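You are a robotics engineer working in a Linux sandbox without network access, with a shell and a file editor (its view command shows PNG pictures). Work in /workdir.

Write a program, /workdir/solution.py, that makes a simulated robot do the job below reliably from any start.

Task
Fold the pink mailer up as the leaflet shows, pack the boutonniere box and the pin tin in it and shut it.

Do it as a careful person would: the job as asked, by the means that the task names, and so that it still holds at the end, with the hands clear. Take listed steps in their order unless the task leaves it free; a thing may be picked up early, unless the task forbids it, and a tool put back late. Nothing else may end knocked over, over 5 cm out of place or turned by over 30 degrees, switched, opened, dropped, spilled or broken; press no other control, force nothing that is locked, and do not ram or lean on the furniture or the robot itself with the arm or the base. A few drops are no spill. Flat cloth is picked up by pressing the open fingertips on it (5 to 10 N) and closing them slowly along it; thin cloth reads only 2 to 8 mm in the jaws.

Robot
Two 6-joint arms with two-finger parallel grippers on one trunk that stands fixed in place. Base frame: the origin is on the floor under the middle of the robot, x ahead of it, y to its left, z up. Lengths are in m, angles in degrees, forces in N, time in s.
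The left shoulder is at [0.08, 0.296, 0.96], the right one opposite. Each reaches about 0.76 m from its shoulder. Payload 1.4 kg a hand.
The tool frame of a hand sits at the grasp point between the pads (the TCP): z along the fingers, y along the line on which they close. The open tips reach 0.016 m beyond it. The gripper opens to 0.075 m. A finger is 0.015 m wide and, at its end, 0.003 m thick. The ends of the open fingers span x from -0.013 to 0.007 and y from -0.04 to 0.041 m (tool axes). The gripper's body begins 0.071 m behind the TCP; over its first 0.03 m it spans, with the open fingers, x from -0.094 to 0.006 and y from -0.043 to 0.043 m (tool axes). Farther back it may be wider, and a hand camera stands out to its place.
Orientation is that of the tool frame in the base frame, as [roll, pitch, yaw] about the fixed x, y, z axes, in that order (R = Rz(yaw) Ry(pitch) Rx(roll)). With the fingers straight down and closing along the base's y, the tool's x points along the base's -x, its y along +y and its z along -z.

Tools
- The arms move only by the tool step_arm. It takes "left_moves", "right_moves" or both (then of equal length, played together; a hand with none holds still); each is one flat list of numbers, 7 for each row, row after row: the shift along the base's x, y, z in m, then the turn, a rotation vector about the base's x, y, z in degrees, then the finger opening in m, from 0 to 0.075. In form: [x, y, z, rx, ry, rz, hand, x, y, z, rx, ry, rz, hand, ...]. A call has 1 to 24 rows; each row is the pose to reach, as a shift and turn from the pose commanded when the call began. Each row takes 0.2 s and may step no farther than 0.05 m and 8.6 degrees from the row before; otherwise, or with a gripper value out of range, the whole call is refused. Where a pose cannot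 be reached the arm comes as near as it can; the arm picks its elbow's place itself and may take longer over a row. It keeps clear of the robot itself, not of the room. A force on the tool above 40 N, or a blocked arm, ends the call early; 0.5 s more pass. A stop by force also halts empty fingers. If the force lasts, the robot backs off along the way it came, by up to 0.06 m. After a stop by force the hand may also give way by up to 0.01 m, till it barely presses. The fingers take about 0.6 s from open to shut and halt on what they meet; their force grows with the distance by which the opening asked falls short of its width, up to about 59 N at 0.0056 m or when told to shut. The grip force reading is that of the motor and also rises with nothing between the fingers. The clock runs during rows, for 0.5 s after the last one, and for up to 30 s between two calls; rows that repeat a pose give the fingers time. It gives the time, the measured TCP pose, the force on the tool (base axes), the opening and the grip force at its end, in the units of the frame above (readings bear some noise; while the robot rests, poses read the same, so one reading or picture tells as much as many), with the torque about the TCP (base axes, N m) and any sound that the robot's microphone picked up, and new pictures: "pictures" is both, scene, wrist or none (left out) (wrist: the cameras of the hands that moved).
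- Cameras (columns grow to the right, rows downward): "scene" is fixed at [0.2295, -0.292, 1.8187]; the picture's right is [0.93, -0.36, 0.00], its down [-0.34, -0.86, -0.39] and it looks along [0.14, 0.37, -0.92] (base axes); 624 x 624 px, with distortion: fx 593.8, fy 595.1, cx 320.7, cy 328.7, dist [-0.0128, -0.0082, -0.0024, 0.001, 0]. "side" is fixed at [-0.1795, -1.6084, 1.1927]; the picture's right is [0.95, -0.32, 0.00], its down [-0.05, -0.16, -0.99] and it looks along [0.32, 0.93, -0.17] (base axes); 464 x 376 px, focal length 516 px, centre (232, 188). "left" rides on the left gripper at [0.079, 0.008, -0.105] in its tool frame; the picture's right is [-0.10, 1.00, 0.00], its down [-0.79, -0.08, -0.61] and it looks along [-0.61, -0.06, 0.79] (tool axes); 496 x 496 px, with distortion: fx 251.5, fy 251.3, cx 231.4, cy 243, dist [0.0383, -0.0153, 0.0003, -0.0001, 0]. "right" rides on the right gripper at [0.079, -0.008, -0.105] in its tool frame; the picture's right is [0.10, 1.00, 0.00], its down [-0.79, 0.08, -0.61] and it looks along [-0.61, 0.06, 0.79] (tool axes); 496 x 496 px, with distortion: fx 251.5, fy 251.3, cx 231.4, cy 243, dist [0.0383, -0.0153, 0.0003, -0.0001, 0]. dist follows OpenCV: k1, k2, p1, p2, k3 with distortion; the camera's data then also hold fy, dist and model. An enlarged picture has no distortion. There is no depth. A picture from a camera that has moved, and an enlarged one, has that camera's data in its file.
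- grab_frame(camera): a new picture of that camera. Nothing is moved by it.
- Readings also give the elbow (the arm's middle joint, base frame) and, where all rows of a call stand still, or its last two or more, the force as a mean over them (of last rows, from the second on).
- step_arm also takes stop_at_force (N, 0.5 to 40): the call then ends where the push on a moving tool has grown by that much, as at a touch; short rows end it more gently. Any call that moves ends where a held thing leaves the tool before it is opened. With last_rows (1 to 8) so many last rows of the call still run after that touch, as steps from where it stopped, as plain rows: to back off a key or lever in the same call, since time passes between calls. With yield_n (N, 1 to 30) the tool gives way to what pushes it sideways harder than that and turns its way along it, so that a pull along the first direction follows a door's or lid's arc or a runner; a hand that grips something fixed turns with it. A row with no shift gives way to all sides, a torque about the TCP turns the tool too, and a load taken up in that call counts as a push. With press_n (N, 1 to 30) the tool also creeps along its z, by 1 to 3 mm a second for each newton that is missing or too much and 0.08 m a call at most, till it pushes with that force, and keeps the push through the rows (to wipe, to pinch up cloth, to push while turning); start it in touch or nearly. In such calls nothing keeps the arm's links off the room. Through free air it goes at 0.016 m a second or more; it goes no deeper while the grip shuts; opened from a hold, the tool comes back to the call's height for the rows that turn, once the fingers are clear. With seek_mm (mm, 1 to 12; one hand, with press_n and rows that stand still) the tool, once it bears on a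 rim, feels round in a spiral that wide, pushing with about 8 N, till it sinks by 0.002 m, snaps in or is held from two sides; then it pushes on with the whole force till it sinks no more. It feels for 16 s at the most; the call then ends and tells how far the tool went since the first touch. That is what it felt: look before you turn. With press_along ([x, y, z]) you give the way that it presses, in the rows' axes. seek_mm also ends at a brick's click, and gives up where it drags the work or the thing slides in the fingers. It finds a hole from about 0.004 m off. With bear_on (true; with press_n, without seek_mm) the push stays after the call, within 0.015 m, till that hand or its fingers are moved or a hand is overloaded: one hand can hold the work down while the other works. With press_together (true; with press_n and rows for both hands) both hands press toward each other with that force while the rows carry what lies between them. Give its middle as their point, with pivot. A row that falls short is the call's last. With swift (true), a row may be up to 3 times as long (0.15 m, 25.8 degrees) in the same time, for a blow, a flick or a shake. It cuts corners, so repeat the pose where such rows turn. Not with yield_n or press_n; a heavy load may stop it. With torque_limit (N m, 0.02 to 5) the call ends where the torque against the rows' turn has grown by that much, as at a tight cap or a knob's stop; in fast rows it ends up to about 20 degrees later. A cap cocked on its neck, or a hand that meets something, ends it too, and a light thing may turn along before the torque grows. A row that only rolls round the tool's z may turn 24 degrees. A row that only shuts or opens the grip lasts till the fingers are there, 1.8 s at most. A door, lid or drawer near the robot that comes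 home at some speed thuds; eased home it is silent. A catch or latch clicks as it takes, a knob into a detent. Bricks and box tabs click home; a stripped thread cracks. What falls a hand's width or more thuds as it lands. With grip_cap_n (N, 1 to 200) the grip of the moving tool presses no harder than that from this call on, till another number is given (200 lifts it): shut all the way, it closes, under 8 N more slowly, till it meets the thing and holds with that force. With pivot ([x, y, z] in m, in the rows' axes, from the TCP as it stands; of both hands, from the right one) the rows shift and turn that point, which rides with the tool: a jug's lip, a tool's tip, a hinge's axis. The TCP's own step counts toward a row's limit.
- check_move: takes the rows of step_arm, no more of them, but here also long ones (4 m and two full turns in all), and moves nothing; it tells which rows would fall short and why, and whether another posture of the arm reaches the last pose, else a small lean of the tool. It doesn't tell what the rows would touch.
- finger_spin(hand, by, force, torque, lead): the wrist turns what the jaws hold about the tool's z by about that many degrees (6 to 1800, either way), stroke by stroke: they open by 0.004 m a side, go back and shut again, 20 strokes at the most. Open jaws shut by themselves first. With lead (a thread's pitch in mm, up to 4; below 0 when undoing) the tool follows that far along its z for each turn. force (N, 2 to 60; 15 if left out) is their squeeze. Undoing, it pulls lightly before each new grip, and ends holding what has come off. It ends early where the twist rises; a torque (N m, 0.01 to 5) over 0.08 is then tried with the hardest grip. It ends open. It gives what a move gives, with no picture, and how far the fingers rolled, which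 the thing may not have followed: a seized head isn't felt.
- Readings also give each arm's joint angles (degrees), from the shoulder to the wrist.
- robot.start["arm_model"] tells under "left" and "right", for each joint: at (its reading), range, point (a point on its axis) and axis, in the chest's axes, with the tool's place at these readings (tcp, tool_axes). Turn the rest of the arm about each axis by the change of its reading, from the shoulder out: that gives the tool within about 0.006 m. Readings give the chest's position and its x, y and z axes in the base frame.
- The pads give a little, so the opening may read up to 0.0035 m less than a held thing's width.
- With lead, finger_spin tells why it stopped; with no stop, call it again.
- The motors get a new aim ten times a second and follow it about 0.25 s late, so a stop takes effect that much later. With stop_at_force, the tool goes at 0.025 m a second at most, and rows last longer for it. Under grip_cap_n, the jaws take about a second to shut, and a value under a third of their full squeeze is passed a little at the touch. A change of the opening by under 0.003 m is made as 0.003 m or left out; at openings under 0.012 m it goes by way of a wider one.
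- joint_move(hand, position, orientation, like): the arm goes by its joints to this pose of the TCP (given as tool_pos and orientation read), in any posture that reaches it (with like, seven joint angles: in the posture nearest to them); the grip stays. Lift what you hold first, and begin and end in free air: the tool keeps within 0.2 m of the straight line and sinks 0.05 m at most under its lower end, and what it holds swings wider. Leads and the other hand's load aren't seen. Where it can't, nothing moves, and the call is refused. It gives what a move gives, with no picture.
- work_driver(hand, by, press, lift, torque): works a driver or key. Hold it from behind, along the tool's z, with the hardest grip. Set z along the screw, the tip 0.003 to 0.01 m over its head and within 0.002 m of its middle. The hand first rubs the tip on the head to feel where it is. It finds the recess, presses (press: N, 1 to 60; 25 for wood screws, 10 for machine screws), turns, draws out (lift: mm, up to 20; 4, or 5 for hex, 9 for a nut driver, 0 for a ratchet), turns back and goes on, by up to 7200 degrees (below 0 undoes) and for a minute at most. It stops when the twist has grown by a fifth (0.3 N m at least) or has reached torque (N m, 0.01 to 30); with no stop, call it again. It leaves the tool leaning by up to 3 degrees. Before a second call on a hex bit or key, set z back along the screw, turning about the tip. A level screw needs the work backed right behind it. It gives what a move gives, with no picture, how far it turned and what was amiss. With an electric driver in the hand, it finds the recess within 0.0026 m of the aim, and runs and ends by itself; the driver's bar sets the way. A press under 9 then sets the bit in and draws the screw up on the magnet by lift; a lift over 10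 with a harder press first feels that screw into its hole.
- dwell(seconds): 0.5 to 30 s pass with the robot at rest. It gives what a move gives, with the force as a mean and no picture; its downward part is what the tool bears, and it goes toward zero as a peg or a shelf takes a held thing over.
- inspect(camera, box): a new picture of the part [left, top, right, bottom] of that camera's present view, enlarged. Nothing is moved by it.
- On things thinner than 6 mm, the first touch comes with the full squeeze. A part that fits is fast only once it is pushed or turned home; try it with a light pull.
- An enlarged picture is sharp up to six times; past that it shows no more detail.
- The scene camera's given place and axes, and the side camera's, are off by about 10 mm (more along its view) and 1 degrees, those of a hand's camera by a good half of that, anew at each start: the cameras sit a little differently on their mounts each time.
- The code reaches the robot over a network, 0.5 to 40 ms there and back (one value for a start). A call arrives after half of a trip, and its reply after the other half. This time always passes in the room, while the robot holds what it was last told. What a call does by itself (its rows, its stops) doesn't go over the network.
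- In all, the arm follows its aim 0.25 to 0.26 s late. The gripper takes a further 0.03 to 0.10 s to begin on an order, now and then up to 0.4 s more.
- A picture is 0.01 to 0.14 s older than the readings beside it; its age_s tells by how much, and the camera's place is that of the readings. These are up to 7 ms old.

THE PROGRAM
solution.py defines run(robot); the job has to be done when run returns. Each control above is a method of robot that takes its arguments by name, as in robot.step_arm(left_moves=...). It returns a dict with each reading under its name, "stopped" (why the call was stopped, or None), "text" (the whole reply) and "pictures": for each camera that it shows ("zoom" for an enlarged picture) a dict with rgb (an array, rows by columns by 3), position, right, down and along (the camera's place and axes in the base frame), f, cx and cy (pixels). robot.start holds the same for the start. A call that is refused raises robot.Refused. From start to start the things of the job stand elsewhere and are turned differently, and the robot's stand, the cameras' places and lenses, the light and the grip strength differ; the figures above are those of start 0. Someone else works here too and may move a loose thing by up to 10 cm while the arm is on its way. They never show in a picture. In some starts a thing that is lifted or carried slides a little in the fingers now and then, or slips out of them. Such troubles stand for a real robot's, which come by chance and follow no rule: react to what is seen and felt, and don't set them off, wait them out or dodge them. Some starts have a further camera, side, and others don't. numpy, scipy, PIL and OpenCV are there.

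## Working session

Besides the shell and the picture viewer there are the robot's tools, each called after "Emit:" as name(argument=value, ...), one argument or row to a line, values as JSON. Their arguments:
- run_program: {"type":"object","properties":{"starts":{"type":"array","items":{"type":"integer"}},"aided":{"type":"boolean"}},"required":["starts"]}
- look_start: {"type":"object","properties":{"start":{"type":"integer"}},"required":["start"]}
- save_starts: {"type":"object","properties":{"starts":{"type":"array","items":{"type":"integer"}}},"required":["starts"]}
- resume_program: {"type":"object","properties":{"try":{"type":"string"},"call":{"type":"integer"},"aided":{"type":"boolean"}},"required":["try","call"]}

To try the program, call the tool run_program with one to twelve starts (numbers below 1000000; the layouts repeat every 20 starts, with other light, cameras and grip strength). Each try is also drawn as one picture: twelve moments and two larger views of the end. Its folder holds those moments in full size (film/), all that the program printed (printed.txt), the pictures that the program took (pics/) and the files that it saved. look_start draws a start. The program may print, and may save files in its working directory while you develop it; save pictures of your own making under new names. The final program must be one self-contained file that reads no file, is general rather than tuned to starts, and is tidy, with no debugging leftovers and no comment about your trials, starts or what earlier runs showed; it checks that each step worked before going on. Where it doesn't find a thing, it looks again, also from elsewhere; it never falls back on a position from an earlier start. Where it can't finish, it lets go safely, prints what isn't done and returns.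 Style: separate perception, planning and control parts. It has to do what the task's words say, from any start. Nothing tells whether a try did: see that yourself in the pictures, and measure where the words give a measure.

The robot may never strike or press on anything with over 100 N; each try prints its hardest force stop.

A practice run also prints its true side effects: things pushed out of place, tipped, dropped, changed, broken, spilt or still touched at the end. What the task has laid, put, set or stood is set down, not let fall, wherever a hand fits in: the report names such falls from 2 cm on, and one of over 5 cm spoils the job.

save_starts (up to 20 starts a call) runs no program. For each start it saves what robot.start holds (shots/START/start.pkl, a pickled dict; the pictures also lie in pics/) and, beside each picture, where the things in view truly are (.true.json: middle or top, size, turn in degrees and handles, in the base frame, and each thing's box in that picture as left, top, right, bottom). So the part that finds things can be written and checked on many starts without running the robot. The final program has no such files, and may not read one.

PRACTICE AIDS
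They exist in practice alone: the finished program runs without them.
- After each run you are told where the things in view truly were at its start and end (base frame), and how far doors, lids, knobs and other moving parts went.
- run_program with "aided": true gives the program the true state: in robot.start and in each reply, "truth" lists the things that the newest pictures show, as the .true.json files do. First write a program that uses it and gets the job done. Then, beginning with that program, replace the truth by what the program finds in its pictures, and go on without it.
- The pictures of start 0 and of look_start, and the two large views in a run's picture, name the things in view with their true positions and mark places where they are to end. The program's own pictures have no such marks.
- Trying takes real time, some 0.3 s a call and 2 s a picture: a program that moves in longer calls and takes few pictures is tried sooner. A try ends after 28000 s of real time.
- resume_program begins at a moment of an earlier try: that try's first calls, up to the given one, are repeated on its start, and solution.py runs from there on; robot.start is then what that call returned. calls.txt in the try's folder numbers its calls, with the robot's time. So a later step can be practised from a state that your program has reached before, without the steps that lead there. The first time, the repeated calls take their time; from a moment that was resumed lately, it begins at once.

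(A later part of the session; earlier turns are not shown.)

```bash
cd /workdir; ls; cat solution.py
```

```text
__pycache__
a1.txt
a2.txt
a3.txt
a4.txt
angles.pkl
cal14.pkl
cal3.pkl
calfit.py
calfit2.py
clear.py
exp.py
fit14.pkl
fit3.pkl
geo.py
gr.py
h2.py
last.sh
lay.py
lib.py
model.py
mont.py
ops.py
pics
rect.py
runs
search.py
shots
solution.py
start0
t.py
tips.py
top.py
v
vis0.py
import sys,os; sys.path.insert(0,'/workdir')
from ops import *
def run(robot):
    b=Y(robot); b.look(); RR=OB(R,30,0); b.mv(R,[b.P(R,b.tip(R)-RR[:,2]*100,RR,.03)],step=.015); park(b,R)
    letgo(b,L,OB(L,29,7)); park(b,L); b.look()
    holdin(b,R); unwing(b,L); letgo(b,R,OB(R,29,7)); park(b,R); b.look()
    for i in range(3):
        prise2(b,'lI',L,(-33,151),(0,1),OB(L,15),.072,up=30)
        if b.A['lI']>13: break
    park(b,L); b.look(); holdin(b,R); roll(b,L); park(b,L); letgo(b,R,OB(R,29,7)); park(b,R); b.look(); b.st('end'); b.save()
```

```bash
cd /workdir; cat ops.py
```

```text
from h2 import *
def ratchet(s,key,h,inner,u,R0,span,ups=(24,32,36),cap=12,F=18,a0=-2.5,dz=0.06):
    u=np.array([*u,0.]); ax=np.cross(u,[0,0,1]); f=-np.sign(R0[:,1]@u); O=lambda a: rv(ax*a)@R0
    s.hover(h,(*inner,22),O(a0),.075,f); z=s.touch(h,(*inner,3+6*abs(R0[2,0])),O(a0),.075,f)
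    T=lambda a,w,wc,k=1: (*s.P(h,(*inner,z-.5),O(a),w,f,(0,0,-F*k))[:2],wc)
    def show(a):
        s.track(); print(f"{a}:{s.A.get(key,-9):.0f} w{s.last[h+'_width']*1000:.1f} g{s.last[h+'_grip_force']:.0f} F{s.F(h)[2]:.0f} {s.tip(h,f).round()}",end=' | ')
    print(key,end=' ')
    for up in ups:
        s.mv(h,[T(a0,.075,.075,.5),T(a0,.075,.075)]); c0=s.c.copy()
        s.mv(h,[T(a0,span,span-.008)]+HOLD*4,grip_cap_n=cap); w=s.last[h+'_width']; s.track(); 
        s.mv(h,[T(a,w-a*4e-5,span-.012) for a in np.linspace(a0,up,6)[1:]],ang=8.5,pictures='wrist'); show('up')
        s.mv(h,[T(up,.07,.075)]+HOLD,grip_cap_n=200); s.mv(h,[T(a,.075,.075) for a in np.linspace(up,a0+3,5)[1:]],ang=8.5,pictures='wrist'); show('dn'); print()
    s.mv(h,[s.P(h,(*inner,z+2),O(3),.075,f)],step=0.004); s.mv(h,[s.P(h,(*inner,z+60),O(3),.075,f)],step=0.015); s.sync(h)
def servo(s,h,pts,RR,w=0,f=0,lim=15,**k):
    """go through pts, then take out the lag"""
    off=getattr(s,'off',np.zeros(3))
    s.mv(h,[s.P(h,np.array(p)+off,RR,w,f) for p in pts],**k); s.track()
    e=np.array(pts[-1])-s.tip(h,f); off=off+0.7*e; s.off=off*min(1,lim/np.linalg.norm(off))
def guard(s):
    c,RM=s.c,s.RM; s.track()
    if np.linalg.norm(c-s.c)>0.015: s.st('MOVED'); raise SystemExit
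def lift(s,h,z=150):
    p,R0=s.pose(h); s.cmd[h][0],s.cmd[h][1]=p,R0; s.mv(h,[(p+[0,0,.02],None,None),(np.r_[p[:2],max(p[2]+.02,.73+z/1000)],None,None)],step=0.02)
def slide(s,h,goal,head,RR,xy=(0,0),F=12):
    s.look(); s.hover(h,(*xy,25),RR,0.075); z=s.touch(h,(*xy,3+6*abs(RR[2,0])),RR,0.075)
    T=lambda k,dz=0: s.P(h,(*xy,z-.5+dz),RR,.075,0,(0,0,-F*k))
    s.mv(h,[T(.5),T(1)])
    c0,R0=s.c.copy(),s.RM.copy(); d=logR(Rz(head)@R0.T); n=int(max(np.linalg.norm(np.r_[goal,.73]-c0)/0.012,abs(d[2])/3))+1; way=[]
    for k in range(1,n+1):
        s.c=c0+(np.r_[goal,.73]-c0)*k/n; s.RM=rv(d*k/n)@R0; way.append(T(1))
    s.mv(h,way+HOLD,pictures='wrist'); s.st('slid',h)
    s.mv(h,[T(k) for k in np.linspace(1,0,12)]+[T(0,dz) for dz in (.5,1,1.5,2,2.5,3,4,6,10,20,40)],pictures='wrist'); s.st('unloaded',h); s.look()
def park(s,h,y=.25,x=.36): 
    lift(s,h,170); s.mv(h,[(np.array([x,y*SG[h],.95]),OB(h),None)]); s.sync(h)
def slide(s,h,goal,head,RR,xy=(0,0),F=4,w=.075):
    s.look(); s.hover(h,(*xy,25),RR,w); z=s.touch(h,(*xy,3+6*abs(RR[2,0])),RR,w)
    T=lambda dz=0: s.P(h,(*xy,z+dz),RR,w)
    s.sync(h); c0,R0=s.c.copy(),s.RM.copy(); d=logR(Rz(head)@R0.T); n=min(20,int(max(np.linalg.norm(np.r_[goal,.73]-c0)/0.008,abs(d[2])/2))+1); way=[]
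    for k in range(1,n+1):
        s.c=c0+(np.r_[goal,.73]-c0)*k/n; s.RM=rv(d*k/n)@R0; way.append(T())
    r=s.mv(h,way+HOLD*2,pictures='wrist',press_n=F); s.st('slid',h); print(s.cmd[h][0]-s.pose(h)[0])
    s.mv(h,[(s.cmd[h][0]+[0,0,dz/1000],None,None) for dz in (.5,1,1.5,2,2.5,3,3.5,4,5,6,8,10,20,40)],pictures='wrist'); s.st('unloaded',h); s.sync(h); s.look()
def things(s):
    for k,v in truth(s.last).items():
        if k in ('boutonniere box','pin tin'): s.T[k]=v
def movebox(s,h,to,yaw):
    s.look(); things(s); B=s.T['boutonniere box']; loc=lambda p: s.RM.T@(np.r_[p[:2],.73]-s.c)*1000
    p=loc(B['centre']); O=lambda y: s.RM.T@Ry(-15)@Rz((y+90)%180-90)@DOWN
    s.hover(h,p+[0,0,45],O(B['yaw']),.075); s.mv(h,[s.P(h,p+[0,0,8],O(B['yaw']),.075)],step=.01); s.mv(h,[(None,None,0.03)]+HOLD*4,grip_cap_n=15)
    q=loc(np.array(to)); s.mv(h,[s.P(h,p+[0,0,50],O(B['yaw']),.03),s.P(h,q+[0,0,50],O(yaw),.03)],step=.02); s.mv(h,[s.P(h,q+[0,0,8.5],O(yaw),.03)],step=.01)
    s.mv(h,[(None,None,.075)]+HOLD*2,grip_cap_n=200); lift(s,h)
def prise2(s,key,h,inner,u,R0,span,up=36,cap=10,F=20,a0=-2.5,t=4):
    u=np.array([*u,0.]); ax=np.cross(u,[0,0,1]); f=-np.sign(R0[:,1]@u); O=lambda a: rv(ax*a)@R0
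    s.hover(h,(*inner,35),O(a0),.075,f); z=s.touch(h,(*inner,3+6*abs(R0[2,0])),O(a0),.075,f)
    T=lambda a,w,wc,k=1: (*s.P(h,(*inner,z-.5),O(a),w,f,(0,0,-F*k))[:2],wc)
    s.mv(h,[T(a0,.075,.075,.5),T(a0,.075,.075)])
    s.mv(h,[T(a0,span,span-.008)]+HOLD*4,grip_cap_n=cap); w=s.last[h+'_width']
    s.mv(h,[T(a,w-a*4e-5,span-.014) for a in np.linspace(a0,up,7)[1:]],ang=8.5,pictures='wrist'); s.st(key+' up',h,f); s.last=s.r.dwell(seconds=t)
    s.mv(h,[T(up,.07,.075)]+HOLD+[T(a,.075,.075,k) for a,k in ((up-7,.6),(up-14,.3),(up-20,0))],grip_cap_n=200)
    s.mv(h,[s.P(h,(*inner,z+4),O(up-20),.075,f)],step=0.004); s.mv(h,[s.P(h,(*inner,z+60),O(up-20),.075,f)],step=0.015,pictures='wrist'); s.sync(h); s.track(); s.st('dn')
def gripF(s,h,y,top=118,t0=28,out=0):
    a0=s.A['F']; O=lambda t: OS(h,out,t); RR=O(t0); f=int(-np.sign(RR[0,1])); ax=RR[:,2]; w=.03
    e=(place({'F':a0},'F',[-121,y,0])[2]-9)/-ax[2]
    arc=lambda a: place({'F':a},'F',[-121,y,0])+ax*e
    p=arc(a0)+[1,0,0]; T=lambda p,w: s.P(h,p,RR,w,f)
    s.hover(h,p+[-15,0,20],RR,w,f); s.mv(h,[T(p+[-15,0,0],w),T(p,w)],step=0.005,pictures='wrist'); s.st('under',h,f)
    way=[T(arc(a)+[0,0,4],max(0.003,(e*np.tan(np.radians(90-t0-a))+4)/1000)) for a in np.linspace(a0+6,90-t0,7)]
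    s.mv(h,way+[(None,None,0)]+HOLD*3,grip_cap_n=8,pictures='wrist'); s.st('closed',h)
    G=lambda a,d: s.P(h,place({'F':a},'F',[-121+d,y,1.5]),O(90-a),0)
    s.G=G; return e
def follow(s,h,fn,vals,key=None,lim=32,gain=.85,every=2,off=None,**k):
    """fn(v)->(tip,RR,w,f); steps through vals taking out the lag"""
    off=np.zeros(3) if off is None else off
    for i,v in enumerate(vals):
        p,RR,w,f=fn(v); p=np.array(p,float); show=i%every==every-1 or i==len(vals)-1
        s.mv(h,[s.P(h,p+off,RR,w,f)],step=.008,ang=5,pictures='wrist' if show else None,**k); e=p-s.tip(h,f)
        off=off+gain*e; off*=min(1,lim/np.linalg.norm(off))
        if show:
            c,RM=s.c,s.RM; s.track(); d=(s.c-c)*1000; y=logR(s.RM@RM.T)[2]; s.c,s.RM=c,RM
            print(f"{v:.0f}:",*[f'{q}={s.A.get(q,0):.0f}' for q in (key or [])],'e',e.round().astype(int),'off',off.round().astype(int),*([f'mv{d[:2].round()} {y:.0f}'] if max(np.abs(d).max(),abs(y))>1.5 else []))
            if np.linalg.norm(d)>15: print('MOVED'); s.save(); raise SystemExit
    return off
def foldF(s,h,y,top=150,t=10):
    RR=OS(h,28,28); f=int(-np.sign(RR[0,1])); ax=RR[:,2]; a0=s.A['F']
    e=(place({'F':a0},'F',[-121,y,0])[2]-10)/-ax[2]; r=64.6-e*np.cos(np.radians(28))
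    def fn(a):
        w=np.interp(a,[30,70],[.036,.022])
        if a<62: return place({'F':a},'F',[-121,y,0])+ax*e,RR,w,f
        return place({'F':a},'F',[-56.4-r,y+ax[1]*e,0]),RR,w,f
    p=fn(a0)[0]; s.hover(h,p+[-15,0,20],RR,.036,f); s.mv(h,[s.P(h,p+[-15,0,0],RR,.036,f),s.P(h,p+[-2,0,0],RR,.036,f)],step=.005)
    off=follow(s,h,fn,[a0]+list(np.arange(a0+5,60,6))+list(np.linspace(65,top,10)),['F','lFE'],every=4)
    s.last=s.r.dwell(seconds=t); s.mv(h,HOLD,pictures='wrist'); s.st('held',h,f)
    s.mv(h,[s.P(h,fn(a)[0]+off*(a-70)/(top-70),*fn(a)[1:]) for a in np.arange(top-10,65,-10)]+[s.P(h,fn(65)[0]+[-20,0,40],RR,.022,f)],step=.01,pictures='wrist'); s.st('rest'); s.sync(h)

def ORI(h,yaw,out,spin): return Rz(yaw*SG[h])@Rx(-out*SG[h])@Rz(-spin*SG[h])@DOWN
EARP={'F':([-22,10,60,120,160],[(38,38,-35),(28,40,-35),(18,40,-42),(14,42,-42),(4,42,-42)]),'B':([-15,30,90,120,160],[(-12,48,35),(-8,50,25),(8,60,0),(20,63,0),(33,66,0)])}
def foldE(s,h,wall,top=157,t=10,z=20,r=44):
    k=h[0]+wall+'E'; sx=-1 if wall=='F' else 1; a0=s.A.get(k,0); A=dict(s.A); xs,gs=EARP[wall]
    def fn(a):
        A[k]=a; A[wall]=np.interp(a,[0,40,90,150],[s.A[wall],87,87,80]); RR=ORI(h,*[np.interp(a,xs,g) for g in zip(*gs)]); n=-frames(A)[k][0][:,2]
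        return place(A,k,[sx*(56.4+z),SG[h]*(85+r),0])+n*(6*abs(RR[:,0]@n)+2*abs(RR[:,1]@n)),RR,0,0
    p,RR=fn(a0)[:2]; q=p+[sx*14,0,0]; s.hover(h,q+([0,0,30] if wall=='F' else [-10,SG[h]*45,0]),RR,0,zs=130); s.mv(h,[s.P(h,q,RR,0)],step=.01)
    off=follow(s,h,fn,[a0]+list(np.linspace(a0+10,top,13)),[k,wall],every=3)
    s.last=s.r.dwell(seconds=t); s.mv(h,HOLD,pictures='wrist'); s.st('held',h)
    way=[s.P(h,fn(a)[0]+off*max(0,a-100)/(top-100),*fn(a)[1:]) for a in np.arange(top-10,70,-10)]
    p,RR=fn(72)[:2]; s.mv(h,way+[s.P(h,p-RR[:,2]*20+[0,0,60],RR,0)],step=.012); s.sync(h); s.look(); s.st('rest')
def touchF(s,h):
    RR=OS(h,28,28); a0=s.A['F']
    def fn(a):
        A={'F':a}; n=-frames(A)['F'][0][:,2]; return place(A,'F',[-56.4-52,SG[h]*60,0])+n*(6*abs(RR[:,0]@n)+2*abs(RR[:,1]@n))
    p=fn(a0)+[-12,0,0]; s.hover(h,p,RR,0,zs=130)
    s.mv(h,[s.P(h,fn(90)+[10,-SG[h]*4,4],RR,0)],step=.004,pictures='wrist'); s.st('pushF',h); s.last=s.r.dwell(seconds=3)
    s.mv(h,[s.P(h,p,RR,0)],step=.003); s.mv(h,[s.P(h,p+[0,0,60],RR,0)],step=.02); s.sync(h); s.look(); s.st('upF')
def touchB(s,h):
    RR=OS(h,38,12); f=int(np.sign(RR[0,1])); w=.05; y=SG[h]*50
    fn=lambda B,Ld: place({'B':B,'L':Ld},'K',[290-14,y,0])
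    p=fn(s.A['B'],s.A['L'])+[16,0,0]; s.hover(h,p+[0,0,50],RR,w,f,zs=290); s.mv(h,[s.P(h,p,RR,w,f)],step=.01)
    s.mv(h,[s.P(h,fn(b,l),RR,w,f) for b,l in ((s.A['B']+3,0),(88,2),(91,10))],step=.005,pictures='wrist'); s.st('pullB',h,f); s.last=s.r.dwell(seconds=3)
    s.mv(h,[s.P(h,fn(86,0),RR,w,f)],step=.003); s.mv(h,[s.P(h,fn(86,0)+[0,0,45],RR,w,f)],step=.01); s.sync(h); s.look(); s.st('upB')
    s.mv(h,[s.P(h,(-30,SG[h]*200,260),RR,0)])
ROLL=np.array([(0,0,0,55,0,0),(15,2,2,55,0,0),(40,8,8,50,10,0),(60,15,13,50,15,10),(80,22,16,48,20,50),(89,30,20,45,25,75),(90,45,40,38,30,75),(90,60,58,25,30,64),(90,75,75,12,30,40),(90,84,84,4,30,22),(90,90,90,0,30,13)],float)
def roll(s,h,x=-12,r=49):
    n=h[0]; i0=s.A[n+'I']; f=-SG[h]
    def fn(u):
        O,T,I,out,back,w=[np.interp(u,range(len(ROLL)),c) for c in ROLL.T]; I+=i0*np.interp(u,[5,8],[1,0]); A={n+'O':O,n+'T':T,n+'I':I}
        RR=OB(h,back,out); nn=-frames(A)[n+'I'][0][:,2]; g=np.radians(max(0,100-out-O-T-I)); e=62-r
        p=place(A,n+'I',[x,SG[h]*(222.2-e*np.cos(g)),-e*np.sin(g)])
        return p+nn*(6*abs(RR[:,0]@nn)+2*abs(RR[:,1]@nn)),RR,w/1000,f
    p,RR=fn(0)[:2]; p[2]=max(p[2],6.5); q=p+[0,SG[h]*18,0]; s.hover(h,q+[0,0,20],RR,0,zs=130); s.mv(h,[s.P(h,q,RR,0)],step=.006); s.mv(h,[s.P(h,p,RR,0)],step=.005); s.st('under',h)
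    K=[n+'O',n+'T',n+'I','F','B']
    off=follow(s,h,fn,np.arange(.5,5.1,.5),K,every=4)
    off=follow(s,h,fn,np.arange(5.5,10.1,.5),K,off=off,every=3,lim=14)
    p,RR,w,f=fn(10); c=np.array([x,SG[h]*84.8,p[2]])
    s.mv(h,[s.P(h,c,RR,0.004)]+HOLD*5,grip_cap_n=35,pictures='wrist'); s.st('pinch',h)
    s.mv(h,HOLD*4,grip_cap_n=5); s.mv(h,[s.P(h,c-[0,0,dz],RR,.004) for dz in (2,4,6)]+HOLD,pictures='wrist'); s.st('down',h); print(s.last.get('heard'))
    s.mv(h,[s.P(h,c,RR,.03)]+HOLD,grip_cap_n=200); s.mv(h,[s.P(h,c-RR[:,2]*90,RR,.03)],step=.015); s.sync(h); s.look(); s.st('rolled')
def holdin(s,h):
    RR=OB(h,29,7); xy=(-7,42*SG[h]); s.hover(h,np.array([*xy,3])-RR[:,2]*100,RR,0,zs=130); s.mv(h,[s.P(h,np.array([*xy,3])-RR[:,2]*15,RR,0)],step=.012)
    z=s.touch(h,(*xy,6),RR,0); s.mv(h,[s.P(h,(*xy,z-.5),RR,0,0,(0,0,-22*k)) for k in (.4,.7,1)],pictures='wrist'); s.st('hold',h); s.track(); s.held=(h,xy,RR,0)
def letgo(s,h,RR,d=100):
    t=s.tip(h); s.mv(h,[s.P(h,t+[0,0,1],RR,0)],step=0.004); s.mv(h,[s.P(h,t+[0,0,8],RR,0),s.P(h,t+[0,0,8]-RR[:,2]*d,RR,0)],step=.02); s.sync(h)
def unwing(s,h):
    k=h[0]+'W'; RR=OS(h,55,20); A=dict(s.A); w0=A[k]
    def fn(u):
        A[k]=w0+(-25-w0)*u; A['L']=-25*u; n=frames(A)[k][0][:,2]; return place(A,k,[187,SG[h]*122,3])+n*3,RR,0,0
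    p=fn(0)[0]+[-15,0,0]; s.hover(h,p-RR[:,2]*30,RR,0,zs=150); s.mv(h,[s.P(h,p,RR,0)])
    follow(s,h,fn,np.linspace(0,1,6),[k,'L','B'],every=3); s.last=s.r.dwell(seconds=5)
    s.mv(h,[s.P(h,fn(u)[0],RR,0) for u in (.8,.6,.4,.2)]+[s.P(h,fn(.2)[0]-RR[:,2]*60,RR,0)],step=.01); s.sync(h); s.look(); s.st('unwing')
```

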